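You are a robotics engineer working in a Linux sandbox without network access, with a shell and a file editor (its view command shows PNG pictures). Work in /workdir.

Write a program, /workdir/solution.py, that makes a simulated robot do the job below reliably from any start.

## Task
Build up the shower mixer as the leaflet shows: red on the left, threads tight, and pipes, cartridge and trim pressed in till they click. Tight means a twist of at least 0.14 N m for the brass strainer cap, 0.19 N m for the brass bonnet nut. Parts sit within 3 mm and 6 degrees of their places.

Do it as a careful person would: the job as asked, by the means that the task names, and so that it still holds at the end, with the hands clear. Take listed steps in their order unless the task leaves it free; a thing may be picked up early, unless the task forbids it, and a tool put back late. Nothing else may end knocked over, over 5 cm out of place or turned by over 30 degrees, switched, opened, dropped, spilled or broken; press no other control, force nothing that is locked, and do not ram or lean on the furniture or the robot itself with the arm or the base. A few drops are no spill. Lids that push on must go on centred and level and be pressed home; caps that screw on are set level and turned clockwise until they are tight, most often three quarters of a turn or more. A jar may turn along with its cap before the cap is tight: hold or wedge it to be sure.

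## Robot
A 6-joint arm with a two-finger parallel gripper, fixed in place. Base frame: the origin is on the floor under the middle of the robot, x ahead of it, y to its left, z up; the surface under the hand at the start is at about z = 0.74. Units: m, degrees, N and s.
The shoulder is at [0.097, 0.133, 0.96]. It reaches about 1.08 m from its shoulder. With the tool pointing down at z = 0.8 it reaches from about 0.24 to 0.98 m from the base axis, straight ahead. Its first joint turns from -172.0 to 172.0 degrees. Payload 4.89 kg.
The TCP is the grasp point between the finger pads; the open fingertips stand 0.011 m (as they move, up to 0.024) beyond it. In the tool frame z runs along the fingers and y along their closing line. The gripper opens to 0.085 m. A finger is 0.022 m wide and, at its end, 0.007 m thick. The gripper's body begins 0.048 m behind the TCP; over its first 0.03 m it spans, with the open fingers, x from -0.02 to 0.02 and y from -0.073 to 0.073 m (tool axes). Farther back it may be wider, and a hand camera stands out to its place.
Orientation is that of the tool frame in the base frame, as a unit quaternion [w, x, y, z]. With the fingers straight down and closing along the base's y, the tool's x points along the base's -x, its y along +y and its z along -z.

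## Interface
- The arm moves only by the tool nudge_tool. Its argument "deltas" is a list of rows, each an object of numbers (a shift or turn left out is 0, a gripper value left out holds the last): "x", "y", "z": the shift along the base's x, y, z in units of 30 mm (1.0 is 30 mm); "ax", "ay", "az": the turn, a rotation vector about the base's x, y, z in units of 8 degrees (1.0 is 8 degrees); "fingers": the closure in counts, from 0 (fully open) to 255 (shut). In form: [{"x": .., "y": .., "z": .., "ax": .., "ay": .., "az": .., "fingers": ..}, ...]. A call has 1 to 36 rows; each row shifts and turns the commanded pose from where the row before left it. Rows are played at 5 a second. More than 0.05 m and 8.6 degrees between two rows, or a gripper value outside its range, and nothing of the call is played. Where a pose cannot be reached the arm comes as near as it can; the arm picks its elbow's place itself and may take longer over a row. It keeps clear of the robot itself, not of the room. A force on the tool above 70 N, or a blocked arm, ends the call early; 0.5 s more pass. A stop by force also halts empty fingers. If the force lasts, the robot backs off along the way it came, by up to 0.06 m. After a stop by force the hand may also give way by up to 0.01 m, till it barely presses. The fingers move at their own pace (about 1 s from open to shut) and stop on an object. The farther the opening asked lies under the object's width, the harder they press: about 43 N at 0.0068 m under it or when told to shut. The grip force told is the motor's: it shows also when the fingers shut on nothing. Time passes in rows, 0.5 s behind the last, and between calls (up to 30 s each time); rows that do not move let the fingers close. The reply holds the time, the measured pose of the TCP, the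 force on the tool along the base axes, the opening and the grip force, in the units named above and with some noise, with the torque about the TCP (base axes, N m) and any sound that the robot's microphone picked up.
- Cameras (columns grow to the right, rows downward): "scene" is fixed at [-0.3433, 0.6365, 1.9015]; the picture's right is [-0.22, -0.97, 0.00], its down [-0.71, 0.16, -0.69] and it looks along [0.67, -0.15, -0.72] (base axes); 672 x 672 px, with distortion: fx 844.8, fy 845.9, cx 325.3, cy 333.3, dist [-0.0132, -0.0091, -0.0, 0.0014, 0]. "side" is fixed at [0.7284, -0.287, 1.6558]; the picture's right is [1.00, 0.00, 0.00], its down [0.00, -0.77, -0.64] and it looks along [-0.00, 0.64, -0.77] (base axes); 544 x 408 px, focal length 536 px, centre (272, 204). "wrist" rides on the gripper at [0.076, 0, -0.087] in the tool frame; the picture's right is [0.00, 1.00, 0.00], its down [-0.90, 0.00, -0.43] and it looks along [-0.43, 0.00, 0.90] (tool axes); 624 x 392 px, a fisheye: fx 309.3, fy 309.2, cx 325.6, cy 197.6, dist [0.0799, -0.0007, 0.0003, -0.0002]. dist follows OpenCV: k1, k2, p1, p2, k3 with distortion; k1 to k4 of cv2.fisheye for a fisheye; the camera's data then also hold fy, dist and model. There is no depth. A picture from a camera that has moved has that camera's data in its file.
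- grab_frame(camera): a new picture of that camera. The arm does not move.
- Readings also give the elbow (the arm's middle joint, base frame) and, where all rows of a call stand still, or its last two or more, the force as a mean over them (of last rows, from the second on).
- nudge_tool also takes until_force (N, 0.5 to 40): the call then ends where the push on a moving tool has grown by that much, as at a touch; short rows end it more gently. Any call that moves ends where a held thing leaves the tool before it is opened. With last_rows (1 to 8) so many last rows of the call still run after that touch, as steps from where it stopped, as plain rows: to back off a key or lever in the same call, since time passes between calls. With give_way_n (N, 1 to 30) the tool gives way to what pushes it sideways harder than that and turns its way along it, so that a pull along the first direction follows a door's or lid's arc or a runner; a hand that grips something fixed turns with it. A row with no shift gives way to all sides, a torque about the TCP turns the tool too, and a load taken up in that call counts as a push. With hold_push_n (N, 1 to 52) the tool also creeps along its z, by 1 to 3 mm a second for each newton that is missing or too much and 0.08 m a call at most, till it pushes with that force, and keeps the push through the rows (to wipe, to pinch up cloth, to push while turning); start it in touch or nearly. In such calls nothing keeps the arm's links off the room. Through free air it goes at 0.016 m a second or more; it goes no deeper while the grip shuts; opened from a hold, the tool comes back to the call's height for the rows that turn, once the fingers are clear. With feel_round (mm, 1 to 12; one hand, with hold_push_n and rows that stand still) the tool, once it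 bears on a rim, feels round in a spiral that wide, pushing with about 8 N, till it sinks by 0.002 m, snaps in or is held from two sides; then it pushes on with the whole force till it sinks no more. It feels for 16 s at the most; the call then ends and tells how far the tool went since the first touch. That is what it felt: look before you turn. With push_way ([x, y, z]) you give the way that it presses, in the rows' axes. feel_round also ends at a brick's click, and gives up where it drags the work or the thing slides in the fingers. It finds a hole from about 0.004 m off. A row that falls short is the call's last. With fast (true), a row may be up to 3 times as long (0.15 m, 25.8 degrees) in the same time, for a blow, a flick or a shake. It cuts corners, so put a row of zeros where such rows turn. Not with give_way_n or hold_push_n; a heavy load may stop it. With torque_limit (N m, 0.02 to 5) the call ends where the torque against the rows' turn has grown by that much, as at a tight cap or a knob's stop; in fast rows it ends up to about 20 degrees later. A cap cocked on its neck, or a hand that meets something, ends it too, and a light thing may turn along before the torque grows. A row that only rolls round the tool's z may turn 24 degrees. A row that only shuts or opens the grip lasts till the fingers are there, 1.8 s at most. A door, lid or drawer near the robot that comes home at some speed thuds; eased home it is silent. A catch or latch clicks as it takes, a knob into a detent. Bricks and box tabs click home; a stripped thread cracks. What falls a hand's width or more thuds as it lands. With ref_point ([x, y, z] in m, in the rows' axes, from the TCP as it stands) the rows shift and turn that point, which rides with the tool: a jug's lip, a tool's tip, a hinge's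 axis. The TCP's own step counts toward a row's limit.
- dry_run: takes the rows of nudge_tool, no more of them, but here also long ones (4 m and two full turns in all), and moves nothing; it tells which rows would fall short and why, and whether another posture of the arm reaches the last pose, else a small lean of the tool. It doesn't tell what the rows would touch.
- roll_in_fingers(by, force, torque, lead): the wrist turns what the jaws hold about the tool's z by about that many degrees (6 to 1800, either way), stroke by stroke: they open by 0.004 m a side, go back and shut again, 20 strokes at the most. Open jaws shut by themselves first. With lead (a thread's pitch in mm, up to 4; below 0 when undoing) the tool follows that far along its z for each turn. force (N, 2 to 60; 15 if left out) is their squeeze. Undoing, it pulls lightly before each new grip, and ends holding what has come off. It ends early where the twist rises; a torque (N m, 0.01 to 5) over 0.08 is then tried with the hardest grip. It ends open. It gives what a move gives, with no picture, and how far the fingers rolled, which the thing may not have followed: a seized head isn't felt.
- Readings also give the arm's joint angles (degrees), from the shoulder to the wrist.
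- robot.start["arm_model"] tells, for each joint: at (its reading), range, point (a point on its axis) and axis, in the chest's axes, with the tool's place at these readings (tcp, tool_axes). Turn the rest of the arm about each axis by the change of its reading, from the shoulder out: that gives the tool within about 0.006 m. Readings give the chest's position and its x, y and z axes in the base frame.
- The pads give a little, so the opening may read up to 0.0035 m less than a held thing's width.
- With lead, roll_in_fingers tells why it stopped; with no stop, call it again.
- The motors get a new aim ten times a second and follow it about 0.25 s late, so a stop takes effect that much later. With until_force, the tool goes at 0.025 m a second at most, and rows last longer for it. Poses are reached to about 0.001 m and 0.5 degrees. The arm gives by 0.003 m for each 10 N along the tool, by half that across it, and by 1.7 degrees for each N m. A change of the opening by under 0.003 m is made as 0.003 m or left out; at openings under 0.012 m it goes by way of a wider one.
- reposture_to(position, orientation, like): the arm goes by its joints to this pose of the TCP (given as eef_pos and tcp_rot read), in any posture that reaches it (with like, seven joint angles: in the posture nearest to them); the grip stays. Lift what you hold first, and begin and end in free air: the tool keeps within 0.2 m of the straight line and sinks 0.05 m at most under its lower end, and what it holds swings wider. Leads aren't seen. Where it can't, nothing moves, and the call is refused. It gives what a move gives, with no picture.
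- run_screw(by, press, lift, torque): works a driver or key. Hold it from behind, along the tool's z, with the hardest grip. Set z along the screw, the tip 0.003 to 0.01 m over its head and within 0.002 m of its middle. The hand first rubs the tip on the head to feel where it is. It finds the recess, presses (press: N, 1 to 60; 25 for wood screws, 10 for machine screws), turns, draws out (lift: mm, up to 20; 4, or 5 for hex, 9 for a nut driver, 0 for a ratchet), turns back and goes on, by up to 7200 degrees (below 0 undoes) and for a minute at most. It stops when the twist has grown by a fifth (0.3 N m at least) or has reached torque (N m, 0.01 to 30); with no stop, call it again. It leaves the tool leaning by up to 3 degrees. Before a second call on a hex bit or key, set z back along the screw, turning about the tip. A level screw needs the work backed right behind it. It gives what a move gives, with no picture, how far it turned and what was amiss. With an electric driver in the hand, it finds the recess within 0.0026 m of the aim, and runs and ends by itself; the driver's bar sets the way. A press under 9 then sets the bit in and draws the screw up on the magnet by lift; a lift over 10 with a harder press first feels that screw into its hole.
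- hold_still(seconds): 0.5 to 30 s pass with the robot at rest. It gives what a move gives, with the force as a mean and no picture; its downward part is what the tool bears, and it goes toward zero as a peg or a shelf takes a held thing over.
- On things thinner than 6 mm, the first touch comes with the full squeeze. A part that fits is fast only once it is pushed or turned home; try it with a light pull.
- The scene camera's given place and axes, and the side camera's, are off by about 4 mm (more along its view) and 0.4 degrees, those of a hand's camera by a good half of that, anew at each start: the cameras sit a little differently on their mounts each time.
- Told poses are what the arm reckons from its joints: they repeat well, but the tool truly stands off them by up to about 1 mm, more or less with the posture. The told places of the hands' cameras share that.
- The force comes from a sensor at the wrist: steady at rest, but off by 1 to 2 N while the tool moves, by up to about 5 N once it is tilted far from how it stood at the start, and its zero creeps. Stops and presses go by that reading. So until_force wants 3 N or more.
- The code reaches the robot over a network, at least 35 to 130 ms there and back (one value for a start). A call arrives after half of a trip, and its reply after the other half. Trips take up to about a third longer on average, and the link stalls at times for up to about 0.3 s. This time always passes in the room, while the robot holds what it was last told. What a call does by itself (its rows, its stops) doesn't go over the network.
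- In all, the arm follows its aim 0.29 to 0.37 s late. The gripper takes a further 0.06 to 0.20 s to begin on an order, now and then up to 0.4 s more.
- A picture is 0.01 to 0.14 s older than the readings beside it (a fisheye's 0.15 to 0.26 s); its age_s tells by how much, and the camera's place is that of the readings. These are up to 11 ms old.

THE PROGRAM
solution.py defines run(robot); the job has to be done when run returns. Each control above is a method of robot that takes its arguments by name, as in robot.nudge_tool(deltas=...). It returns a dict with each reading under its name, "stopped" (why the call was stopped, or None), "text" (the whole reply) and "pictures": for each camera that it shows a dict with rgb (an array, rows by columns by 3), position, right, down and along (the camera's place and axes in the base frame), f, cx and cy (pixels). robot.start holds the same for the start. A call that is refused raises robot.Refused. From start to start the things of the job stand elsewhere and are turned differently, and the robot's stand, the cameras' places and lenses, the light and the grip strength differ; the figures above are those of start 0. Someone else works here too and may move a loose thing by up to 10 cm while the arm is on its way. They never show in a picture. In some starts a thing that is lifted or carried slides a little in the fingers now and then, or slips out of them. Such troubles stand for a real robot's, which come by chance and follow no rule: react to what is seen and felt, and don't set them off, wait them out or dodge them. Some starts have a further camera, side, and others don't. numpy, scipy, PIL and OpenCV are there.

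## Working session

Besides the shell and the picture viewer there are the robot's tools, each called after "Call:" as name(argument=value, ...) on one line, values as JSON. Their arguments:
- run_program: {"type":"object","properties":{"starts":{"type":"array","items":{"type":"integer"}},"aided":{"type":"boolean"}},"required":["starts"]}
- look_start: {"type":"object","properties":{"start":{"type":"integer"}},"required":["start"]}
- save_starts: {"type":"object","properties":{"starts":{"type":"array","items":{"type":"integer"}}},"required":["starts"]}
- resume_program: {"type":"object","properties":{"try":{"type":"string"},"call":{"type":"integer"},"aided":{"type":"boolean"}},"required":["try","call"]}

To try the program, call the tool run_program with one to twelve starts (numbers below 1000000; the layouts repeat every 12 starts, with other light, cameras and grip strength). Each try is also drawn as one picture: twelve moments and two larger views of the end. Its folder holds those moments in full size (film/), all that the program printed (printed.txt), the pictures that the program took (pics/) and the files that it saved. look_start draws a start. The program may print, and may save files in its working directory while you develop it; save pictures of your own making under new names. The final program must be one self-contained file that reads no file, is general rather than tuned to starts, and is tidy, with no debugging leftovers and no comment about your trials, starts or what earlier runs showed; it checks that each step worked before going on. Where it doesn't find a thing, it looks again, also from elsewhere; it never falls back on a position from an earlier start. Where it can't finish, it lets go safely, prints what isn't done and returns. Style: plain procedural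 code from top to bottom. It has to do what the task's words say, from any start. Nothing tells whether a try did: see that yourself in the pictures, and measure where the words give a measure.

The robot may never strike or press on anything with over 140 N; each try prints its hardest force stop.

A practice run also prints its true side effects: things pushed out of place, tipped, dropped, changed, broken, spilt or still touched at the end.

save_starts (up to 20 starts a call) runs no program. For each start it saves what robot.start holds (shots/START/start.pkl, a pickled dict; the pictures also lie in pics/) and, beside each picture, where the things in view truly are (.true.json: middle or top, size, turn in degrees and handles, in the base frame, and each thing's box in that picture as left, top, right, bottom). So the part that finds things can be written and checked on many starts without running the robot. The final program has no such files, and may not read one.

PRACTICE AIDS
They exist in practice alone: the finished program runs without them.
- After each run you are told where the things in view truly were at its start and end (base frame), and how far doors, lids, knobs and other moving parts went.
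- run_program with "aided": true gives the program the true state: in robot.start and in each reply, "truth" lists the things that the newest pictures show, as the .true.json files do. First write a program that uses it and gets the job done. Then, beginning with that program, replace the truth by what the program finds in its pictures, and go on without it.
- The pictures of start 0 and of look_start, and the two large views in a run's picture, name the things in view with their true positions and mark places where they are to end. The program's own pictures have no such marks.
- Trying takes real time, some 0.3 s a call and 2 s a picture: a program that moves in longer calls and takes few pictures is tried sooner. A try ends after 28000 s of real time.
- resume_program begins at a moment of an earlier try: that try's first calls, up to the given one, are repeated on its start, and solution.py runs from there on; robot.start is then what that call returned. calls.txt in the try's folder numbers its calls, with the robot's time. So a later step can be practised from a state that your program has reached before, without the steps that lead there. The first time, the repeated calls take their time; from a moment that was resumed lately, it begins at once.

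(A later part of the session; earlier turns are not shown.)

Call:
run_program(starts=[111,112,113,114,115,116,117,118,119,120,121,122], aided=true)

```text
start 111: the program ran to its end; ended at 1164 s after 558 calls; force stops 0; side effects: none; picture: runs/029_start111/film.png
truly, at the start (base frame, m): inlet strainer middle [0.26, 0.744, 0.76], turned -57.0 degrees; inlet strainer middle [0.616, 0.606, 0.76], turned 131.0 degrees; red limit ring middle [0.712, 0.228, 0.746], turned -165.0 degrees; chrome sleeve middle [0.774, 0.474, 0.77], turned 119.0 degrees; red supply pipe middle [0.347, 0.708, 0.748], turned -101.0 degrees; brass strainer cap middle [0.387, 0.448, 0.753], turned 135.0 degrees; blue supply pipe middle [0.615, 0.443, 0.748], turned -171.0 degrees; brass strainer cap middle [0.67, 0.501, 0.753], turned -180.0 degrees; valve cartridge middle [0.153, 0.682, 0.753], turned 117.0 degrees; brass bonnet nut middle [0.552, 0.289, 0.749], turned 169.0 degrees; chrome trim plate middle [0.306, 0.986, 0.759], turned -65.0 degrees; shower lever middle [0.519, 0.147, 0.755], turned -1.0 degrees; white lever button middle [0.541, 0.631, 0.748], turned 21.0 degrees
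truly, at the end (base frame, m): inlet strainer middle [0.514, 0.491, 0.812], turned -85.0 degrees; inlet strainer middle [0.42, 0.584, 0.812], turned 145.0 degrees; red limit ring middle [0.467, 0.538, 0.856], turned -132.0 degrees; chrome sleeve middle [0.467, 0.538, 0.845], turned 135.0 degrees; red supply pipe middle [0.361, 0.643, 0.796], turned -143.0 degrees; brass strainer cap middle [0.42, 0.584, 0.825], turned -65.0 degrees; blue supply pipe middle [0.572, 0.432, 0.796], turned 46.0 degrees; brass strainer cap middle [0.513, 0.491, 0.825], turned -14.0 degrees; valve cartridge middle [0.468, 0.539, 0.845], turned -44.0 degrees; brass bonnet nut middle [0.467, 0.537, 0.841], turned -6.0 degrees; chrome trim plate middle [0.467, 0.537, 0.858], turned -45.0 degrees; shower lever middle [0.444, 0.515, 0.893], turned -45.0 degrees; white lever button middle [0.467, 0.538, 0.91], turned 15.0 degrees; leaflet middle [0.69, 0.786, 0.873], turned -44.0 degrees

start 112: the program ran to its end; ended at 1369 s after 668 calls; force stops 0; side effects: none; picture: runs/029_start112/film.png
truly, at the start (base frame, m): inlet strainer middle [0.363, 0.478, 0.76], turned 13.0 degrees; inlet strainer middle [0.676, 0.616, 0.76], turned 165.0 degrees; red limit ring middle [0.74, 0.324, 0.746], turned 8.0 degrees; chrome sleeve middle [0.501, 0.422, 0.77], turned 54.0 degrees; red supply pipe middle [0.405, 0.787, 0.748], turned -132.0 degrees; brass strainer cap middle [0.433, 0.674, 0.753], turned -47.0 degrees; blue supply pipe middle [0.712, 0.517, 0.748], turned -131.0 degrees; brass strainer cap middle [0.854, 0.274, 0.753], turned -71.0 degrees; valve cartridge middle [0.158, 0.701, 0.753], turned -146.0 degrees; brass bonnet nut middle [0.628, 0.351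, 0.749], turned -72.0 degrees; chrome trim plate middle [0.398, 0.965, 0.757], turned -92.0 degrees; shower lever middle [0.821, 0.41, 0.755], turned -9.0 degrees; white lever button middle [0.599, 0.683, 0.748], turned -59.0 degrees
truly, at the end (base frame, m): inlet strainer middle [0.491, 0.585, 0.812], turned 12.0 degrees; inlet strainer middle [0.584, 0.491, 0.812], turned 161.0 degrees; red limit ring middle [0.537, 0.537, 0.856], turned 16.0 degrees; chrome sleeve middle [0.537, 0.538, 0.845], turned 64.0 degrees; red supply pipe middle [0.432, 0.643, 0.796], turned -138.0 degrees; brass strainer cap middle [0.49, 0.584, 0.825], turned 65.0 degrees; blue supply pipe middle [0.643, 0.432, 0.796], turned 124.0 degrees; brass strainer cap middle [0.584, 0.491, 0.825], turned 116.0 degrees; valve cartridge middle [0.539, 0.539, 0.845], turned -43.0 degrees; brass bonnet nut middle [0.537, 0.538, 0.841], turned 164.0 degrees; chrome trim plate middle [0.537, 0.538, 0.858], turned -45.0 degrees; shower lever middle [0.515, 0.514, 0.893], turned -46.0 degrees; white lever button middle [0.538, 0.536, 0.91], turned -49.0 degrees; leaflet middle [0.781, 0.782, 0.873], turned -45.0 degrees

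start 113: the program ran to its end; ended at 1162 s after 599 calls; force stops 0; side effects: none; picture: runs/029_start113/film.png
truly, at the start (base frame, m): inlet strainer middle [0.316, 0.504, 0.76], turned -96.0 degrees; inlet strainer middle [0.5, 0.354, 0.76], turned -18.0 degrees; red limit ring middle [0.593, 0.352, 0.746], turned -144.0 degrees; chrome sleeve middle [0.908, 0.258, 0.77], turned 15.0 degrees; red supply pipe middle [0.298, 0.725, 0.748], turned -138.0 degrees; brass strainer cap middle [0.194, 0.684, 0.753], turned 10.0 degrees; blue supply pipe middle [0.708, 0.361, 0.748], turned -166.0 degrees; brass strainer cap middle [0.659, 0.443, 0.753], turned 4.0 degrees; valve cartridge middle [0.271, 0.542, 0.753], turned 144.0 degrees; brass bonnet nut middle [0.734, 0.475, 0.749], turned -136.0 degrees; chrome trim plate middle [0.264, 0.885, 0.757], turned 176.0 degrees; shower lever middle [0.779, 0.262, 0.755], turned -51.0 degrees; white lever button middle [0.491, 0.22, 0.748], turned 32.0 degrees
truly, at the end (base frame, m): inlet strainer middle [0.456, 0.549, 0.812], turned -102.0 degrees; red limit ring middle [0.502, 0.502, 0.856], turned -131.0 degrees; chrome sleeve middle [0.502, 0.502, 0.845], turned 44.0 degrees; red supply pipe middle [0.397, 0.608, 0.796], turned -138.0 degrees; brass strainer cap middle [0.549, 0.455, 0.825], turned 130.0 degrees; blue supply pipe middle [0.608, 0.397, 0.796], turned -136.0 degrees; brass strainer cap middle [0.455, 0.549, 0.825], turned -159.0 degrees; valve cartridge middle [0.503, 0.503, 0.845], turned -44.0 degrees; brass bonnet nut middle [0.502, 0.502, 0.841], turned 30.0 degrees; chrome trim plate middle [0.502, 0.502, 0.858], turned -45.0 degrees; shower lever middle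 [0.48, 0.479, 0.893], turned -45.0 degrees; white lever button middle [0.502, 0.502, 0.91], turned 57.0 degrees; leaflet middle [0.744, 0.686, 0.873], turned -44.0 degrees

start 114: the program ran to its end; ended at 1619 s after 732 calls; force stops 0; side effects: none; picture: runs/029_start114/film.png
truly, at the start (base frame, m): inlet strainer middle [0.316, 0.566, 0.76], turned 151.0 degrees; inlet strainer middle [0.591, 0.215, 0.76], turned 114.0 degrees; red limit ring middle [0.758, 0.541, 0.746], turned -63.0 degrees; chrome sleeve middle [0.801, 0.471, 0.77], turned -128.0 degrees; red supply pipe middle [0.482, 0.635, 0.748], turned -142.0 degrees; brass strainer cap middle [0.688, 0.608, 0.753], turned 50.0 degrees; blue supply pipe middle [0.773, 0.299, 0.748], turned -128.0 degrees; brass strainer cap middle [0.743, 0.061, 0.753], turned -122.0 degrees; valve cartridge middle [0.261, 0.659, 0.753], turned 94.0 degrees; brass bonnet nut middle [0.643, 0.169, 0.749], turned 67.0 degrees; chrome trim plate middle [0.45, 0.916, 0.759], turned 80.0 degrees; shower lever middle [0.951, 0.363, 0.755], turned 17.0 degrees; white lever button middle [0.64, 0.658, 0.748], turned -167.0 degrees
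truly, at the end (base frame, m): inlet strainer middle [0.562, 0.513, 0.812], turned 133.0 degrees; inlet strainer middle [0.656, 0.42, 0.812], turned 131.0 degrees; red limit ring middle [0.609, 0.467, 0.856], turned -62.0 degrees; chrome sleeve middle [0.608, 0.467, 0.845], turned -121.0 degrees; red supply pipe middle [0.503, 0.572, 0.796], turned 85.0 degrees; brass strainer cap middle [0.561, 0.513, 0.825], turned -138.0 degrees; blue supply pipe middle [0.714, 0.361, 0.796], turned -144.0 degrees; brass strainer cap middle [0.655, 0.42, 0.825], turned 40.0 degrees; valve cartridge middle [0.61, 0.468, 0.845], turned -45.0 degrees; brass bonnet nut middle [0.608, 0.467, 0.841], turned -96.0 degrees; chrome trim plate middle [0.608, 0.467, 0.858], turned -44.0 degrees; shower lever middle [0.586, 0.444, 0.893], turned -44.0 degrees; white lever button middle [0.609, 0.467, 0.91], turned -177.0 degrees; leaflet middle [0.848, 0.706, 0.873], turned -45.0 degrees

start 115: the program ran to its end; ended at 1280 s after 669 calls; force stops 0; side effects: none; picture: runs/029_start115/film.png
truly, at the start (base frame, m): inlet strainer middle [0.073, 0.633, 0.76], turned 39.0 degrees; inlet strainer middle [0.305, 0.833, 0.76], turned 51.0 degrees; red limit ring middle [0.113, 0.923, 0.746], turned -144.0 degrees; chrome sleeve middle [0.127, 0.664, 0.77], turned 179.0 degrees; red supply pipe middle [-0.037, 0.755, 0.748], turned 96.0 degrees; brass strainer cap middle [0.105, 0.522, 0.753], turned 170.0 degrees; blue supply pipe middle [0.391, 0.8, 0.748], turned -95.0 degrees; brass strainer cap middle [0.238, 0.639, 0.753], turned 123.0 degrees; valve cartridge middle [-0.179, 0.605, 0.753], turned -62.0 degrees; brass bonnet nut middle [0.674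, 0.706, 0.749], turned 26.0 degrees; chrome trim plate middle [-0.045, 0.845, 0.763], turned -151.0 degrees; shower lever middle [0.428, 0.904, 0.755], turned -173.0 degrees; white lever button middle [0.185, 0.93, 0.748], turned 87.0 degrees
truly, at the end (base frame, m): inlet strainer middle [0.084, 0.76, 0.812], turned 40.0 degrees; inlet strainer middle [0.216, 0.76, 0.812], turned 55.0 degrees; red limit ring middle [0.15, 0.76, 0.856], turned -136.0 degrees; chrome sleeve middle [0.15, 0.76, 0.845], turned 179.0 degrees; red supply pipe middle [0.001, 0.76, 0.796], turned -136.0 degrees; brass strainer cap middle [0.216, 0.76, 0.825], turned -37.0 degrees; blue supply pipe middle [0.299, 0.76, 0.796], turned 127.0 degrees; brass strainer cap middle [0.084, 0.76, 0.825], turned -149.0 degrees; valve cartridge middle [0.15, 0.762, 0.845], turned -1.0 degrees; brass bonnet nut middle [0.15, 0.76, 0.841], turned -147.0 degrees; chrome trim plate middle [0.15, 0.76, 0.858], turned 0.0 degrees; shower lever middle [0.151, 0.728, 0.893], turned 1.0 degrees; white lever button middle [0.15, 0.76, 0.91], turned 82.0 degrees; trim plate rest middle [-0.086, 0.88, 0.746], turned 9.0 degrees; leaflet middle [0.158, 1.107, 0.873], turned -3.0 degrees

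start 116: the program ran to its end; ended at 1569 s after 744 calls; force stops 0; side effects: none; picture: runs/029_start116/film.png
truly, at the start (base frame, m): inlet strainer middle [0.503, 0.635, 0.76], turned -19.0 degrees; inlet strainer middle [0.387, 0.577, 0.76], turned 112.0 degrees; red limit ring middle [0.575, 0.6, 0.746], turned 31.0 degrees; chrome sleeve middle [0.721, 0.476, 0.77], turned 144.0 degrees; red supply pipe middle [0.403, 0.645, 0.748], turned -130.0 degrees; brass strainer cap middle [0.256, 0.83, 0.753], turned -89.0 degrees; blue supply pipe middle [0.659, 0.293, 0.748], turned -173.0 degrees; brass strainer cap middle [0.875, 0.471, 0.753], turned 75.0 degrees; valve cartridge middle [0.194, 0.591, 0.753], turned -159.0 degrees; brass bonnet nut middle [0.546, 0.225, 0.749], turned 118.0 degrees; chrome trim plate middle [0.4, 0.899, 0.761], turned 118.0 degrees; shower lever middle [0.886, 0.194, 0.755], turned 54.0 degrees; white lever button middle [0.469, 0.143, 0.748], turned -36.0 degrees
truly, at the end (base frame, m): inlet strainer middle [0.549, 0.456, 0.812], turned -33.0 degrees; inlet strainer middle [0.456, 0.55, 0.812], turned 105.0 degrees; red limit ring middle [0.502, 0.503, 0.856], turned -13.0 degrees; chrome sleeve middle [0.502, 0.502, 0.845], turned 155.0 degrees; red supply pipe middle [0.396, 0.608, 0.796], turned 48.0 degrees; brass strainer cap middle [0.455, 0.549, 0.825], turned 51.0 degrees; blue supply pipe middle [0.607, 0.397, 0.796], turned 70.0 degrees; brass strainer cap middle [0.549, 0.456, 0.825], turned -125.0 degrees; valve cartridge middle [0.503, 0.504, 0.845], turned -44.0 degrees; brass bonnet nut middle [0.502, 0.502, 0.841], turned 84.0 degrees; chrome trim plate middle [0.502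, 0.502, 0.858], turned -45.0 degrees; shower lever middle [0.479, 0.48, 0.893], turned -45.0 degrees; white lever button middle [0.502, 0.502, 0.91], turned 1.0 degrees; leaflet middle [0.719, 0.742, 0.873], turned -47.0 degrees

start 117: the program ran to its end; ended at 1185 s after 596 calls; force stops 0; side effects: none; picture: runs/029_start117/film.png
truly, at the start (base frame, m): inlet strainer middle [0.615, 0.203, 0.76], turned 104.0 degrees; inlet strainer middle [0.998, 0.221, 0.76], turned 129.0 degrees; red limit ring middle [0.892, -0.012, 0.746], turned 172.0 degrees; chrome sleeve middle [0.675, 0.404, 0.77], turned -18.0 degrees; red supply pipe middle [0.554, 0.535, 0.748], turned -115.0 degrees; brass strainer cap middle [0.473, 0.229, 0.753], turned 128.0 degrees; blue supply pipe middle [0.797, 0.193, 0.748], turned -122.0 degrees; brass strainer cap middle [0.986, 0.088, 0.753], turned -3.0 degrees; valve cartridge middle [0.371, 0.368, 0.753], turned 173.0 degrees; brass bonnet nut middle [0.804, 0.01, 0.749], turned 55.0 degrees; chrome trim plate middle [0.541, 0.672, 0.762], turned 97.0 degrees; shower lever middle [0.839, 0.275, 0.755], turned -98.0 degrees; white lever button middle [0.704, 0.154, 0.748], turned -140.0 degrees
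truly, at the end (base frame, m): inlet strainer middle [0.597, 0.337, 0.812], turned 117.0 degrees; inlet strainer middle [0.69, 0.244, 0.812], turned 128.0 degrees; red limit ring middle [0.643, 0.29, 0.856], turned -164.0 degrees; chrome sleeve middle [0.644, 0.29, 0.845], turned -25.0 degrees; red supply pipe middle [0.538, 0.395, 0.796], turned 56.0 degrees; brass strainer cap middle [0.597, 0.337, 0.825], turned -63.0 degrees; blue supply pipe middle [0.749, 0.184, 0.796], turned -136.0 degrees; brass strainer cap middle [0.69, 0.243, 0.825], turned 170.0 degrees; valve cartridge middle [0.645, 0.291, 0.845], turned -46.0 degrees; brass bonnet nut middle [0.643, 0.29, 0.841], turned -112.0 degrees; chrome trim plate middle [0.643, 0.29, 0.858], turned -44.0 degrees; shower lever middle [0.621, 0.268, 0.893], turned -45.0 degrees; white lever button middle [0.644, 0.29, 0.91], turned -142.0 degrees; leaflet middle [0.938, 0.48, 0.873], turned -46.0 degrees

start 118: the program ran to its end; ended at 1263 s after 643 calls; force stops 0; side effects: none; picture: runs/029_start118/film.png
truly, at the start (base frame, m): inlet strainer middle [0.487, 0.729, 0.76], turned -93.0 degrees; inlet strainer middle [0.771, 0.418, 0.76], turned 102.0 degrees; red limit ring middle [0.796, 0.138, 0.746], turned -120.0 degrees; chrome sleeve middle [0.558, 0.599, 0.77], turned -51.0 degrees; red supply pipe middle [0.37, 0.666, 0.748], turned -124.0 degrees; brass strainer cap middle [0.232, 0.781, 0.753], turned 62.0 degrees; blue supply pipe middle [0.677, 0.414, 0.748], turned -140.0 degrees; brass strainer cap middle [0.667, 0.198, 0.753], turned -73.0 degrees; valve cartridge middle [0.221, 0.659, 0.753], turned -30.0 degrees; brass bonnet nut middle [0.325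, 0.372, 0.749], turned -162.0 degrees; chrome trim plate middle [0.369, 0.918, 0.759], turned 70.0 degrees; shower lever middle [0.849, 0.294, 0.755], turned -127.0 degrees; white lever button middle [0.452, 0.411, 0.748], turned -163.0 degrees
truly, at the end (base frame, m): inlet strainer middle [0.456, 0.549, 0.812], turned -100.0 degrees; inlet strainer middle [0.549, 0.456, 0.812], turned 113.0 degrees; red limit ring middle [0.502, 0.502, 0.856], turned -84.0 degrees; chrome sleeve middle [0.502, 0.502, 0.845], turned 15.0 degrees; red supply pipe middle [0.397, 0.608, 0.796], turned -140.0 degrees; brass strainer cap middle [0.455, 0.549, 0.825], turned -158.0 degrees; blue supply pipe middle [0.608, 0.397, 0.796], turned -153.0 degrees; brass strainer cap middle [0.549, 0.455, 0.825], turned 107.0 degrees; valve cartridge middle [0.503, 0.504, 0.845], turned -49.0 degrees; brass bonnet nut middle [0.502, 0.502, 0.841], turned 3.0 degrees; chrome trim plate middle [0.502, 0.502, 0.858], turned -45.0 degrees; shower lever middle [0.48, 0.48, 0.893], turned -44.0 degrees; white lever button middle [0.502, 0.503, 0.91], turned -144.0 degrees; leaflet middle [0.746, 0.665, 0.873], turned -45.0 degrees

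start 119: the program ran to its end; ended at 1337 s after 657 calls; force stops 0; side effects: none; picture: runs/029_start119/film.png
truly, at the start (base frame, m): inlet strainer middle [0.363, 0.731, 0.76], turned -135.0 degrees; inlet strainer middle [0.786, 0.331, 0.76], turned 36.0 degrees; red limit ring middle [0.692, 0.159, 0.746], turned 154.0 degrees; chrome sleeve middle [0.599, 0.347, 0.77], turned -4.0 degrees; red supply pipe middle [0.432, 0.644, 0.748], turned -121.0 degrees; brass strainer cap middle [0.468, 0.406, 0.753], turned -48.0 degrees; blue supply pipe middle [0.873, 0.406, 0.748], turned -112.0 degrees; brass strainer cap middle [0.955, 0.492, 0.753], turned -50.0 degrees; valve cartridge middle [0.261, 0.812, 0.753], turned -16.0 degrees; brass bonnet nut middle [0.78, 0.194, 0.749], turned 43.0 degrees; chrome trim plate middle [0.41, 0.905, 0.759], turned -140.0 degrees; shower lever middle [0.788, 0.485, 0.755], turned 121.0 degrees; white lever button middle [0.696, 0.509, 0.748], turned 62.0 degrees
truly, at the end (base frame, m): inlet strainer middle [0.526, 0.548, 0.812], turned -154.0 degrees; inlet strainer middle [0.62, 0.456, 0.812], turned 49.0 degrees; red limit ring middle [0.573, 0.502, 0.856], turned -174.0 degrees; chrome sleeve middle [0.573, 0.502, 0.845], turned 8.0 degrees; red supply pipe middle [0.467, 0.608, 0.796], turned -137.0 degrees; brass strainer cap middle [0.526, 0.549, 0.825], turned 121.0 degrees; blue supply pipe middle [0.678, 0.397, 0.796], turned 160.0 degrees; brass strainer cap middle [0.619, 0.456, 0.825], turned 96.0 degrees; valve cartridge middle [0.574, 0.504, 0.845], turned -44.0 degrees; brass bonnet nut middle [0.573, 0.502, 0.841], turned 22.0 degrees; chrome trim plate middle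 [0.573, 0.502, 0.858], turned -45.0 degrees; shower lever middle [0.55, 0.479, 0.893], turned -44.0 degrees; white lever button middle [0.573, 0.502, 0.91], turned 75.0 degrees; leaflet middle [0.784, 0.788, 0.873], turned -43.0 degrees

start 120: the program ran to its end; ended at 1341 s after 664 calls; force stops 0; side effects: none; picture: runs/029_start120/film.png
truly, at the start (base frame, m): inlet strainer middle [0.628, 0.655, 0.76], turned -142.0 degrees; inlet strainer middle [0.872, 0.459, 0.76], turned 33.0 degrees; red limit ring middle [0.944, 0.335, 0.746], turned -66.0 degrees; chrome sleeve middle [1.013, 0.161, 0.77], turned -12.0 degrees; red supply pipe middle [0.505, 0.61, 0.748], turned -143.0 degrees; brass strainer cap middle [0.472, 0.525, 0.753], turned -36.0 degrees; blue supply pipe middle [0.674, 0.308, 0.748], turned -96.0 degrees; brass strainer cap middle [0.793, 0.22, 0.753], turned -72.0 degrees; valve cartridge middle [0.322, 0.585, 0.753], turned -24.0 degrees; brass bonnet nut middle [0.836, 0.405, 0.749], turned -102.0 degrees; chrome trim plate middle [0.478, 0.875, 0.758], turned 33.0 degrees; shower lever middle [1.044, 0.244, 0.755], turned 51.0 degrees; white lever button middle [0.917, 0.154, 0.748], turned -174.0 degrees
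truly, at the end (base frame, m): inlet strainer middle [0.561, 0.513, 0.812], turned -147.0 degrees; inlet strainer middle [0.655, 0.42, 0.812], turned 36.0 degrees; red limit ring middle [0.608, 0.467, 0.856], turned -42.0 degrees; chrome sleeve middle [0.608, 0.467, 0.845], turned 4.0 degrees; red supply pipe middle [0.502, 0.572, 0.796], turned -151.0 degrees; brass strainer cap middle [0.561, 0.514, 0.825], turned 168.0 degrees; blue supply pipe middle [0.713, 0.361, 0.796], turned -152.0 degrees; brass strainer cap middle [0.655, 0.42, 0.825], turned 109.0 degrees; valve cartridge middle [0.609, 0.468, 0.845], turned -46.0 degrees; brass bonnet nut middle [0.608, 0.467, 0.841], turned 72.0 degrees; chrome trim plate middle [0.608, 0.467, 0.858], turned -45.0 degrees; shower lever middle [0.586, 0.445, 0.893], turned -45.0 degrees; white lever button middle [0.608, 0.467, 0.91], turned -145.0 degrees; leaflet middle [0.837, 0.68, 0.873], turned -47.0 degrees

start 121: the program ran to its end; ended at 1277 s after 618 calls; force stops 0; side effects: none; picture: runs/029_start121/film.png
truly, at the start (base frame, m): inlet strainer middle [0.511, 0.608, 0.76], turned 45.0 degrees; inlet strainer middle [0.476, 0.376, 0.76], turned 93.0 degrees; red limit ring middle [0.808, 0.48, 0.746], turned 100.0 degrees; chrome sleeve middle [0.828, 0.172, 0.77], turned 147.0 degrees; red supply pipe middle [0.379, 0.691, 0.748], turned -115.0 degrees; brass strainer cap middle [0.636, 0.515, 0.753], turned 119.0 degrees; blue supply pipe middle [0.794, 0.35, 0.748], turned -171.0 degrees; brass strainer cap middle [0.404, 0.462, 0.753], turned 153.0 degrees; valve cartridge middle [0.311, 0.632, 0.753], turned -100.0 degrees; brass bonnet nut middle [0.614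, 0.266, 0.749], turned 139.0 degrees; chrome trim plate middle [0.402, 0.778, 0.763], turned 53.0 degrees; shower lever middle [0.872, 0.398, 0.755], turned -115.0 degrees; white lever button middle [0.683, 0.485, 0.748], turned -59.0 degrees; trim plate rest middle [0.407, 0.822, 0.746], turned -25.0 degrees
truly, at the end (base frame, m): inlet strainer middle [0.49, 0.514, 0.812], turned 45.0 degrees; inlet strainer middle [0.584, 0.421, 0.812], turned 92.0 degrees; red limit ring middle [0.537, 0.467, 0.856], turned 108.0 degrees; chrome sleeve middle [0.537, 0.467, 0.845], turned 176.0 degrees; red supply pipe middle [0.432, 0.572, 0.796], turned -140.0 degrees; brass strainer cap middle [0.584, 0.42, 0.825], turned -79.0 degrees; blue supply pipe middle [0.643, 0.361, 0.796], turned 47.0 degrees; brass strainer cap middle [0.491, 0.514, 0.825], turned -41.0 degrees; valve cartridge middle [0.539, 0.468, 0.845], turned -42.0 degrees; brass bonnet nut middle [0.537, 0.467, 0.841], turned -45.0 degrees; chrome trim plate middle [0.537, 0.467, 0.858], turned -45.0 degrees; shower lever middle [0.515, 0.445, 0.893], turned -45.0 degrees; white lever button middle [0.537, 0.467, 0.91], turned -72.0 degrees; leaflet middle [0.765, 0.731, 0.873], turned -47.0 degrees

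start 122: the program ran to its end; ended at 1212 s after 585 calls; force stops 0; side effects: none; picture: runs/029_start122/film.png
truly, at the start (base frame, m): inlet strainer middle [0.308, 0.689, 0.76], turned 116.0 degrees; inlet strainer middle [0.687, 0.506, 0.76], turned -26.0 degrees; red limit ring middle [0.727, 0.378, 0.746], turned -46.0 degrees; chrome sleeve middle [0.854, 0.163, 0.77], turned 170.0 degrees; red supply pipe middle [0.346, 0.599, 0.748], turned -130.0 degrees; brass strainer cap middle [0.5, 0.642, 0.753], turned 40.0 degrees; blue supply pipe middle [0.606, 0.335, 0.748], turned -151.0 degrees; brass strainer cap middle [0.819, 0.416, 0.753], turned -38.0 degrees; valve cartridge middle [0.202, 0.797, 0.753], turned -28.0 degrees; brass bonnet nut middle [0.414, 0.444, 0.749], turned -67.0 degrees; chrome trim plate middle [0.39, 0.932, 0.758], turned 123.0 degrees; shower lever middle [0.708, 0.264, 0.755], turned -66.0 degrees; white lever button middle [0.876, 0.403, 0.748], turned 32.0 degrees
truly, at the end (base frame, m): inlet strainer middle [0.62, 0.455, 0.812], turned 84.0 degrees; inlet strainer middle [0.526, 0.549, 0.812], turned -17.0 degrees; red limit ring middle [0.573, 0.502, 0.856], turned -31.0 degrees; chrome sleeve middle [0.573, 0.502, 0.845], turned -158.0 degrees; red supply pipe middle [0.467, 0.608, 0.796], turned -145.0 degrees; brass strainer cap middle [0.526, 0.549, 0.825], turned -161.0 degrees; blue supply pipe middle [0.678, 0.397, 0.796], turned 46.0 degrees; brass strainer cap middle [0.619, 0.455, 0.825], turned 127.0 degrees; valve cartridge middle [0.574, 0.504, 0.845], turned -45.0 degrees; brass bonnet nut middle [0.573, 0.502, 0.841], turned 84.0 degrees; chrome trim plate middle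 [0.573, 0.502, 0.858], turned -45.0 degrees; shower lever middle [0.551, 0.48, 0.893], turned -45.0 degrees; white lever button middle [0.573, 0.503, 0.91], turned 47.0 degrees; leaflet middle [0.803, 0.737, 0.873], turned -50.0 degrees
```

```bash
cd /workdir/dev; mkdir -p old/v28; cp [a-g]_*.py old/v28/; for n in $(seq 111 122); do echo "== $n"; grep -E "PRINT|EXAM|RAKE|notch|Trace|done," ../runs/029_start$n/log.txt | grep -v "EXAM cartridge" | cut -c1-150; done
```

```text
== 111
[558] done, real s 1327 sim 1163.6
== 112
[297] PRINT Fitting the nut: the nut slipped out of the fingers.
[331] EXAM nut [159, -83, 9] tilt 0 q 0.75 true-own [-0.2, -0.7, 0.0] tilt 0
[396] PRINT Fitting the ring: the ring slipped out of the fingers.
[430] EXAM ring [289, 17, 6] tilt 0 q 0.96 true-own [-0.4, -0.9, 0.0] tilt 0
[473] PRINT Fitting the sleeve: the sleeve slipped out of the fingers.
[507] EXAM sleeve [51, -108, 30] tilt 0 q 0.71 true-own [-0.0, -0.7, 0.0] tilt 0
[668] done, real s 1544 sim 1369.2
== 113
[599] done, real s 1349 sim 1162.4
== 114
[306] PRINT Fitting the cartridge: the cartridge slipped out of the fingers.
[732] done, real s 1780 sim 1618.5
== 115
[80] PRINT Fitting the cap: the cap is no longer where it was.
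[114] EXAM cap [28, -111, 13] tilt 0 q 0.75 true-own [-0.1, -0.2, 0.0] tilt 0
[344] notch 3 1.8 0.2
[669] done, real s 1513 sim 1280.5
== 116
[283] PRINT Fitting the cartridge: the cartridge slipped out of the fingers.
[432] PRINT Fitting the nut: the nut does not go in.
[448] EXAM nut [-59, -160, 9] tilt 0 q 0.80 true-own [0.6, -0.6, -0.0] tilt 0
[522] PRINT Fitting the ring: the ring slipped out of the fingers.
[556] EXAM ring [9, 117, 6] tilt 0 q 0.97 true-own [0.5, -0.6, 0.0] tilt 0
[744] done, real s 1726 sim 1569.1
== 117
[596] done, real s 1384 sim 1184.6
== 118
[463] PRINT Fitting the plate: the fingers did not get hold of the button.
[497] EXAM button [-26, -110, 7] tilt 2 q 0.96 true-own [-1.0, -0.3, -1.0] tilt 0
[643] done, real s 1468 sim 1262.8
== 119
[371] PRINT Fitting the nut: the nut does not go in.
[387] EXAM nut [-59, -160, 9] tilt 0 q 0.77 true-own [-0.0, -0.7, 0.0] tilt 0
[657] done, real s 1534 sim 1337.5
== 120
[293] notch 3 1.9 0.2
[470] PRINT Fitting the sleeve: the sleeve does not go in.
[486] EXAM sleeve [-40, -180, 30] tilt 0 q 0.65 true-own [1.5, 0.3, -0.0] tilt 0
[664] done, real s 1506 sim 1341.2
== 121
[253] PRINT Fitting the cartridge: the cartridge is no longer where it was.
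[618] done, real s 1481 sim 1276.9
== 122
[309] notch 1 1.9 1.5
[585] done, real s 1411 sim 1211.6
```

```bash
cd /workdir/dev; cat lr.sh; ./lr.sh 029_start119 345 373 190; echo; ./lr.sh 029_start120 445 472 190
```

```text
#!/bin/bash
# lr.sh RUN_START from to [width]: all lines of a range of calls
awk -v a=$2 -v b=$3 '{n=substr($1,2)+0} n>=a && n<=b' /workdir/runs/$1/log.txt | sed -e 's/: the force on the tool changed by as much as was asked//; s/; the commanded pose now lies on the row.s line, as far along as the tool got//; s/   \. nudge_//; s/, /,/g' | cut -c1-${4:-260}
[345]  n4 until_force=15 t 731.3 [364.4,-72.0,34.5] F [-0.6,-0.9,-2.7] Mz -0.01 op 43.2 55.7 q7 4.9
[346]  n35 t 739.1 [0.3,-0.4,193.0] F [-0.5,-0.6,-2.2] Mz 0.0 op 42.9 55.1 q7 -149.5
[347]    pic 347
[347] grip nut q 0.26 seen [-0.0,0.1,2.1] [-0.1,-0.0,-0.1] taken [0.0,-0.0,0.0] true-own [-0.9,-0.4,3.2] tilt 0
[348]  n3 t 740.5 [-1.1,-0.0,193.0] F [-0.4,-1.0,-2.0] Mz 0.0 op 42.9 55.2 q7 -149.7
[349]  n3 t 741.8 [0.1,-0.1,193.3] F [-0.4,-0.7,-2.5] Mz 0.01 op 42.9 55.0 q7 -150.0
[350]  n3 t 743.1 [-0.4,-0.5,192.7] F [-0.4,-0.1,-2.1] Mz 0.0 op 42.9 55.4 q7 -149.9
[351]    . hold_s seconds=0.5 t 744.1 [-0.4,-0.5,192.7] F [-0.3,-0.3,-2.1] Mz 0.0 op 42.9 55.1 q7 -149.9
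[352]  n36 until_force=7 t 752.0 [-0.1,0.0,127.2] F [-0.6,-0.7,-1.2] Mz 0.02 op 42.9 55.2 q7 -149.9 stopped in row 36
[353]    . hold_s seconds=0.5 t 753.0 [-0.1,0.0,127.2] F [-0.8,-0.7,-1.1] Mz 0.01 op 42.9 55.4 q7 -149.9
[354]  n3 hold_push_n=10 feel_round=4 push_way=[-0.0,-0.0,-1.0] t 760.2 [-0.2,-0.0,127.2] F [-1.0,-1.0,5.7] Mz 0.02 op 42.9 55.2 q7 -149.5 the tool went since the first touch: [-0.0001,0.0,0
[355]    . hold_s seconds=0.5 t 761.2 [-0.2,-0.0,127.2] F [-0.8,-0.9,-1.2] Mz 0.01 op 42.9 54.6 q7 -149.5
[356]  n3 until_force=7 t 762.5 [-0.2,-0.0,127.2] F [-0.8,-0.8,-1.2] Mz 0.01 op 42.9 55.3 q7 -149.5 stopped in row 3
[357]    . hold_s seconds=0.5 t 763.5 [-0.2,-0.0,127.2] F [-0.8,-0.7,-1.2] Mz 0.01 op 42.9 55.2 q7 -149.5
[358]  n3 hold_push_n=10 feel_round=4 push_way=[-0.0,-0.0,-1.0] t 769.7 [-0.3,-0.1,127.2] F [-1.0,-2.5,5.8] Mz 0.0 op 42.9 54.7 q7 -149.9 the tool went since the first touch: [0.0,0.0,0.0] s
[359]    . hold_s seconds=0.5 t 770.8 [-0.3,-0.1,127.2] F [-1.0,-1.1,-1.1] Mz 0.0 op 42.9 54.4 q7 -149.9
[360]  n3 until_force=7 t 772.0 [-0.3,-0.1,127.2] F [-1.0,-0.4,-1.1] Mz -0.01 op 42.9 54.8 q7 -149.9 stopped in row 3
[361]    . hold_s seconds=0.5 t 773.0 [-0.3,-0.1,127.2] F [-1.0,-0.7,-1.0] Mz -0.01 op 42.9 55.7 q7 -149.9
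[362]  n3 hold_push_n=10 feel_round=4 push_way=[-0.0,-0.0,-1.0] t 777.6 [-0.3,-0.2,127.1] F [-1.3,-1.8,5.5] Mz 0.01 op 42.9 56.4 q7 -149.4 the tool went since the first touch: [-0.0001,0.0,0
[363]    . hold_s seconds=0.5 t 778.7 [-0.4,-0.2,127.1] F [-1.0,-0.1,-1.1] Mz 0.01 op 42.9 55.0 q7 -149.4
[364]  n3 until_force=7 t 780.0 [-0.4,-0.2,127.1] F [-1.4,-2.3,4.5] Mz 0.0 op 42.9 55.7 q7 -149.4
[365]    . hold_s seconds=0.5 t 781.0 [-0.4,-0.2,127.1] F [-1.3,-2.0,5.0] Mz -0.01 op 42.9 55.5 q7 -149.4
[366]  n2 t 782.1 [-0.4,-0.2,127.1] F [-1.3,-0.6,1.2] Mz 0.01 op 42.9 55.3 q7 -149.4
[367]    . hold_s seconds=0.5 t 783.2 [-0.4,-0.2,127.1] F [-1.1,-0.8,1.4] Mz 0.01 op 42.9 55.3 q7 -149.4
[368]  n2 t 784.3 [-0.4,-0.2,127.1] F [-0.9,-0.5,-3.4] Mz 0.0 op 42.9 55.3 q7 -149.4
[369]    . hold_s seconds=0.5 t 785.3 [-0.4,-0.2,127.1] F [-1.0,-0.6,-4.0] Mz 0.0 op 42.9 55.1 q7 -149.4
[370]  n3 hold_push_n=10 feel_round=4 push_way=[-0.0,-0.0,-1.0] t 789.6 [-0.4,-0.3,127.1] F [-1.4,-2.8,5.8] Mz -0.04 op 42.9 54.8 q7 -148.9 the tool went since the first touch: [-0.0001,0.0,
[371]    . hold_s seconds=0.5 t 790.6 [-0.4,-0.3,127.1] F [-0.9,0.2,-1.1] Mz -0.04 op 42.9 55.3 q7 -149.0
[371] PRINT Fitting the nut: the nut does not go in.
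[372]  n18 until_force=40 t 794.9 [-0.4,-0.3,193.8] F [-0.8,-0.5,-2.6] Mz -0.01 op 42.9 55.4 q7 -149.1
[372] PUT [-60,-160,0] tilt 0
[373]  n22 t 800.3 [-60.5,-160.6,47.0] F [-1.0,-0.7,-1.6] Mz 0.0 op 42.9 55.8 q7 -143.3

[445]  n5 t 942.2 [-0.0,-0.3,187.5] F [0.5,-0.5,0.1] Mz -0.01 op 60.7 0.1 q7 -7.5
[446]  n6 t 944.2 [0.1,0.4,169.3] F [0.4,-0.0,0.1] Mz 0.0 op 40.7 0.0 q7 -14.7
[447]    . hold_s seconds=0.5 t 945.3 [0.1,0.4,169.3] F [0.3,-0.2,0.5] Mz 0.02 op 40.7 0.0 q7 -14.7
[448]  n10 until_force=5 t 947.8 [0.3,-0.7,164.6] F [-0.4,-0.9,0.7] Mz 0.01 op 40.7 0.1 q7 -15.2 stopped in row 9
[449]  n3 t 949.1 [-0.2,0.4,172.6] F [0.1,0.1,-0.4] Mz -0.01 op 40.7 0.1 q7 -14.7
[449] FELT sleeve 7.2 fast False t 949
[450]  n7 t 951.4 [-0.2,0.4,198.3] F [0.0,-0.2,0.2] Mz 0.0 op 60.7 0.1 q7 0.3
[451]  n13 until_force=7 t 954.7 [-0.5,0.9,138.1] F [0.0,0.0,0.1] Mz 0.0 op 60.7 0.1 q7 0.3
[452]  n3 t 956.0 [-0.2,-0.1,145.0] F [0.0,0.0,-0.1] Mz 0.0 op 60.7 0.1 q7 0.1
[453]  n2 t 957.7 [-0.2,-0.0,145.2] F [0.2,0.2,0.2] Mz -0.01 op 49.7 49.8 q7 -0.3
[454]    . hold_s seconds=0.5 t 958.9 [-0.2,-0.0,145.2] F [0.2,0.2,0.2] Mz -0.02 op 49.7 49.8 q7 -0.3
[455]  n6 until_force=7 t 960.3 [-0.2,-0.1,145.2] F [0.0,-0.4,0.6] Mz 0.0 op 49.7 50.6 q7 -0.3 stopped in row 4
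[456]    . hold_s seconds=0.5 t 961.4 [-0.2,-0.1,145.2] F [0.1,0.1,0.2] Mz 0.0 op 49.7 49.9 q7 -0.3
[457]  n3 hold_push_n=10 feel_round=4 push_way=[-0.0,-0.0,-1.0] t 966.7 [0.5,-1.2,145.2] F [0.1,-0.5,7.9] Mz 0.01 op 49.7 50.0 q7 0.1 the tool went since the first touch: [-0.0004,-0.0011,0.
[458]    . hold_s seconds=0.5 t 968.0 [0.5,-1.2,145.2] F [-0.2,0.7,0.0] Mz 0.01 op 49.7 50.2 q7 0.1
[459]  n6 until_force=7 t 969.5 [0.4,-1.2,145.2] F [0.4,0.0,0.5] Mz 0.01 op 49.7 50.0 q7 0.1 stopped in row 4
[460]    . hold_s seconds=0.5 t 970.6 [0.4,-1.2,145.2] F [0.3,-0.0,0.2] Mz 0.01 op 49.7 50.1 q7 0.1
[461]  n3 hold_push_n=10 feel_round=4 push_way=[-0.0,-0.0,-1.0] t 976.4 [-0.9,-0.0,145.2] F [-1.4,-0.9,8.0] Mz -0.01 op 49.7 50.3 q7 0.4 the tool went since the first touch: [-0.0001,0.0014,
[462]    . hold_s seconds=0.5 t 977.5 [-0.8,-0.1,145.2] F [0.0,-0.7,0.2] Mz 0.0 op 49.7 50.1 q7 0.4
[463]  n6 until_force=7 t 978.9 [-0.8,-0.1,145.2] F [0.1,-0.3,0.3] Mz -0.01 op 49.7 50.0 q7 0.4 stopped in row 4
[464]    . hold_s seconds=0.5 t 980.0 [-0.8,-0.1,145.2] F [-0.1,-0.2,0.2] Mz 0.0 op 49.7 49.3 q7 0.4
[465]  n3 hold_push_n=10 feel_round=4 push_way=[-0.0,-0.0,-1.0] t 985.0 [-0.5,-1.8,145.5] F [0.3,-1.1,7.9] Mz 0.0 op 49.7 50.5 q7 0.4 the tool went since the first touch: [-0.001,-0.0012,0.0
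[466]    . hold_s seconds=0.5 t 986.1 [-0.5,-1.8,145.5] F [-0.2,0.6,0.6] Mz 0.01 op 49.7 50.1 q7 0.4
[467]  n6 until_force=7 t 987.6 [-0.2,-1.4,145.3] F [0.1,0.1,0.6] Mz 0.0 op 49.7 50.4 q7 0.4 stopped in row 4
[468]    . hold_s seconds=0.5 t 988.7 [-0.3,-1.3,145.3] F [-0.0,-0.1,0.7] Mz 0.0 op 49.7 49.9 q7 0.4
[469]  n3 hold_push_n=10 feel_round=4 push_way=[-0.0,-0.0,-1.0] t 996.9 [-0.5,-1.6,145.2] F [1.6,-1.4,8.0] Mz 0.01 op 49.7 49.6 q7 0.7 the tool went since the first touch: [-0.0002,0.0,-0.00
[470]    . hold_s seconds=0.5 t 998.0 [-0.5,-1.6,145.2] F [0.8,0.6,0.6] Mz 0.01 op 49.7 49.6 q7 0.7
[470] PRINT Fitting the sleeve: the sleeve does not go in.
[471]  n23 until_force=40 t 1003.4 [-0.7,-1.6,230.7] F [0.4,0.3,-1.1] Mz -0.02 op 49.7 50.0 q7 0.7
[471] PUT [-40,-180,0] tilt 0
[472]  n19 t 1008.2 [-40.1,-180.5,84.0] F [0.3,-0.0,-0.2] Mz 0.02 op 49.7 49.2 q7 9.0
```

```bash
cd /workdir/dev; ./lr.sh 029_start116 404 434 190; echo; ./lr.sh 029_start118 450 466 190; grep -l "does not go in" ../runs/02[4-9]_*/log.txt
```

```text
[404]  n4 t 882.6 [-0.5,0.2,204.4] F [0.8,-0.2,0.0] Mz 0.0 op 0.0 44.9 q7 -7.7
[404] FELT cartridge -0.6 fast True t 883
[404] PICK nut [228,-165,9] tilt 0 roll -5
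[405]  n12 t 887.6 [227.5,-165.3,85.8] F [-0.3,0.1,0.2] Mz 0.01 op 54.8 0.1 q7 -4.7
[406]    pic 406
[406] refine nut q 0.82 moved 0.2mm 0.0deg true-own [-0.1,0.6,0.0] tilt 0
[407]  n2 t 889.0 [227.3,-165.1,85.9] F [-0.6,0.2,0.4] Mz 0.02 op 54.8 0.0 q7 -4.7
[408]  n13 until_force=7 t 892.4 [227.6,-165.0,25.9] F [0.3,0.6,0.2] Mz 0.01 op 54.8 0.0 q7 -4.7
[409]  n2 t 894.4 [227.6,-165.0,26.0] F [0.3,0.7,0.4] Mz 0.02 op 43.2 61.7 q7 -4.7
[410]  n4 until_force=15 t 895.9 [227.4,-164.9,34.0] F [0.7,0.4,-1.1] Mz 0.01 op 43.2 61.9 q7 -4.7
[411]  n30 t 902.8 [0.2,0.4,193.8] F [-0.2,-0.4,-0.4] Mz 0.01 op 42.8 60.5 q7 -149.9
[412]    pic 412
[412] grip nut q 0.23 seen [0.1,0.0,5.6] [-0.0,0.0,-0.0] taken [-0.0,-0.0,0.0] true-own [0.2,0.4,5.8] tilt 0
[413]  n3 t 904.3 [-0.7,-0.6,192.7] F [0.6,0.3,-0.8] Mz 0.01 op 42.8 61.1 q7 -150.0
[414]  n3 t 905.6 [-0.2,0.2,192.1] F [-0.1,0.4,-0.4] Mz 0.0 op 42.8 60.4 q7 -150.2
[415]  n3 t 907.0 [-0.2,0.2,193.4] F [0.0,-0.3,-0.4] Mz 0.0 op 42.8 60.1 q7 -149.5
[416]    . hold_s seconds=0.5 t 908.1 [-0.1,0.1,193.4] F [-0.1,-0.4,-0.4] Mz 0.0 op 42.8 60.2 q7 -149.5
[417]  n36 until_force=7 t 915.2 [0.2,0.0,136.8] F [-0.0,0.6,0.0] Mz 0.01 op 42.8 60.9 q7 -149.6 stopped in row 32
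[418]    . hold_s seconds=0.5 t 916.3 [0.2,0.0,136.8] F [0.0,0.6,0.2] Mz 0.02 op 42.8 60.6 q7 -149.6
[419]  n3 hold_push_n=10 feel_round=4 push_way=[-0.0,-0.0,-1.0] t 920.8 [-0.5,-0.5,129.8] F [1.0,-0.6,6.8] Mz 0.02 op 42.8 60.8 q7 -149.6 the tool went since the first touch: [-0.0009,0.0001
[420]    . hold_s seconds=0.5 t 921.9 [-0.5,-0.5,129.8] F [0.3,0.1,0.2] Mz 0.02 op 42.8 60.6 q7 -149.6
[421]  n5 until_force=7 t 923.4 [-0.5,-0.5,129.8] F [0.2,0.2,0.1] Mz 0.01 op 42.8 60.6 q7 -149.6 stopped in row 4
[422]    . hold_s seconds=0.5 t 924.5 [-0.5,-0.5,129.8] F [0.2,0.0,0.1] Mz 0.01 op 42.8 60.2 q7 -149.6
[423]  n3 hold_push_n=10 feel_round=4 push_way=[-0.0,-0.0,-1.0] t 931.1 [-0.6,-0.6,129.7] F [0.1,-0.7,7.0] Mz 0.03 op 42.8 60.9 q7 -149.6 the tool went since the first touch: [-0.0001,0.0,0.
[424]    . hold_s seconds=0.5 t 932.2 [-0.6,-0.6,129.7] F [-0.5,0.5,0.1] Mz 0.03 op 42.8 61.1 q7 -149.6
[425]  n5 until_force=7 t 933.7 [-0.6,-0.6,129.7] F [-0.2,0.4,0.2] Mz 0.02 op 42.8 60.2 q7 -149.6 stopped in row 4
[426]    . hold_s seconds=0.5 t 934.8 [-0.6,-0.6,129.7] F [-0.1,0.0,0.1] Mz 0.01 op 42.8 60.4 q7 -149.6
[427]  n3 hold_push_n=10 feel_round=4 push_way=[-0.0,-0.0,-1.0] t 941.3 [-0.6,-0.7,129.7] F [0.1,-0.8,6.9] Mz 0.01 op 42.8 60.9 q7 -150.0 the tool went since the first touch: [-0.0001,-0.000
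[428]    . hold_s seconds=0.5 t 942.4 [-0.6,-0.7,129.7] F [-1.2,0.2,0.2] Mz 0.02 op 42.8 60.6 q7 -150.0
[429]  n5 until_force=7 t 943.9 [-0.6,-0.7,129.7] F [-0.4,0.1,0.0] Mz 0.01 op 42.8 60.6 q7 -150.0 stopped in row 4
[430]    . hold_s seconds=0.5 t 945.0 [-0.6,-0.7,129.7] F [-0.6,-0.2,0.4] Mz 0.01 op 42.8 60.6 q7 -150.0
[431]  n3 hold_push_n=10 feel_round=4 push_way=[-0.0,-0.0,-1.0] t 949.4 [-0.6,-0.7,129.7] F [-0.8,-2.1,7.1] Mz 0.02 op 42.8 60.7 q7 -150.0 the tool went since the first touch: [-0.0001,0.0,0
[432]    . hold_s seconds=0.5 t 950.5 [-0.6,-0.7,129.7] F [-0.5,0.3,0.3] Mz 0.0 op 42.8 60.1 q7 -150.0
[432] PRINT Fitting the nut: the nut does not go in.
[433]  n17 until_force=40 t 954.6 [-0.5,-0.4,193.4] F [-0.4,0.1,-0.7] Mz -0.01 op 42.8 60.7 q7 -150.0
[433] PUT [-60,-160,0] tilt 0
[434]  n21 t 959.8 [-60.6,-159.9,47.0] F [0.2,1.1,-0.5] Mz 0.02 op 42.8 60.5 q7 -138.5

[450]  n1 t 938.5 [0.3,-0.1,157.8] F [-1.0,-5.8,23.9] Mz 0.0 op 41.5 5.0 q7 -7.9
[451]  n1 t 939.4 [0.4,-0.0,157.7] F [-0.9,-6.4,26.2] Mz -0.01 op 41.5 5.4 q7 -7.9
[451] pressed sleeve fast False short 0.3 peak 27
[452]    . hold_s seconds=0.5 t 940.4 [0.4,-0.0,157.7] F [-0.9,-6.3,26.1] Mz 0.0 op 41.5 5.4 q7 -7.9
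[453]  n2 t 941.5 [0.2,0.0,158.0] F [-1.3,-1.7,5.5] Mz 0.0 op 40.8 0.3 q7 -7.8
[454]    . hold_s seconds=0.5 t 942.6 [0.2,0.0,158.0] F [-1.2,-1.7,5.4] Mz 0.0 op 40.8 1.1 q7 -7.8
[455]  n2 t 943.6 [0.2,0.0,158.0] F [-0.9,-1.1,3.3] Mz 0.0 op 40.8 0.2 q7 -7.8
[456]    . hold_s seconds=0.5 t 944.7 [0.2,0.0,158.0] F [-0.7,-1.2,3.2] Mz -0.03 op 40.8 0.4 q7 -7.8
[457]  n4 t 946.1 [0.1,-0.6,179.1] F [0.5,-0.8,-0.3] Mz -0.02 op 40.8 0.0 q7 -8.3
[457] FELT sleeve 0.6 fast False t 946
[457] PICK button [28,-101,8] tilt 14 roll -14
[458]  n9 t 949.8 [28.2,-119.7,89.9] F [0.6,-0.3,1.1] Mz -0.04 op 36.7 0.1 q7 -13.9
[459]    pic 459
[459] refine button q 1.00 moved 0.3mm 0.0deg true-own [-0.4,-0.5,0.1] tilt 0
[460]  n2 t 951.0 [28.2,-119.7,90.0] F [0.2,-0.6,1.4] Mz -0.04 op 36.7 0.0 q7 -13.9
[461]  n14 until_force=7 t 954.4 [28.5,-104.9,31.5] F [0.7,-0.0,1.2] Mz -0.02 op 36.7 0.0 q7 -13.6
[462]  n3 t 955.7 [28.5,-105.0,31.5] F [0.2,0.1,1.4] Mz -0.03 op 36.7 0.0 q7 -13.6
[463]  n2 t 957.3 [28.5,-105.0,31.4] F [0.2,0.1,1.2] Mz -0.03 op 0.0 55.4 q7 -13.6
[463] PRINT Fitting the plate: the fingers did not get hold of the button.
[464]  n2 t 958.6 [28.5,-105.0,31.4] F [0.3,0.1,1.2] Mz -0.04 op 6.0 0.1 q7 -13.6
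[465]  n6 t 960.4 [28.4,-122.0,100.3] F [0.8,-0.6,1.1] Mz -0.05 op 6.0 0.0 q7 -14.0
[466]  n17 t 964.5 [-410.1,-235.3,293.5] F [-0.0,-0.3,0.2] Mz -0.03 op 85.3 0.0 q7 -0.3
../runs/025_start78/log.txt
../runs/025_start82/log.txt
../runs/029_start116/log.txt
../runs/029_start119/log.txt
../runs/029_start120/log.txt
```

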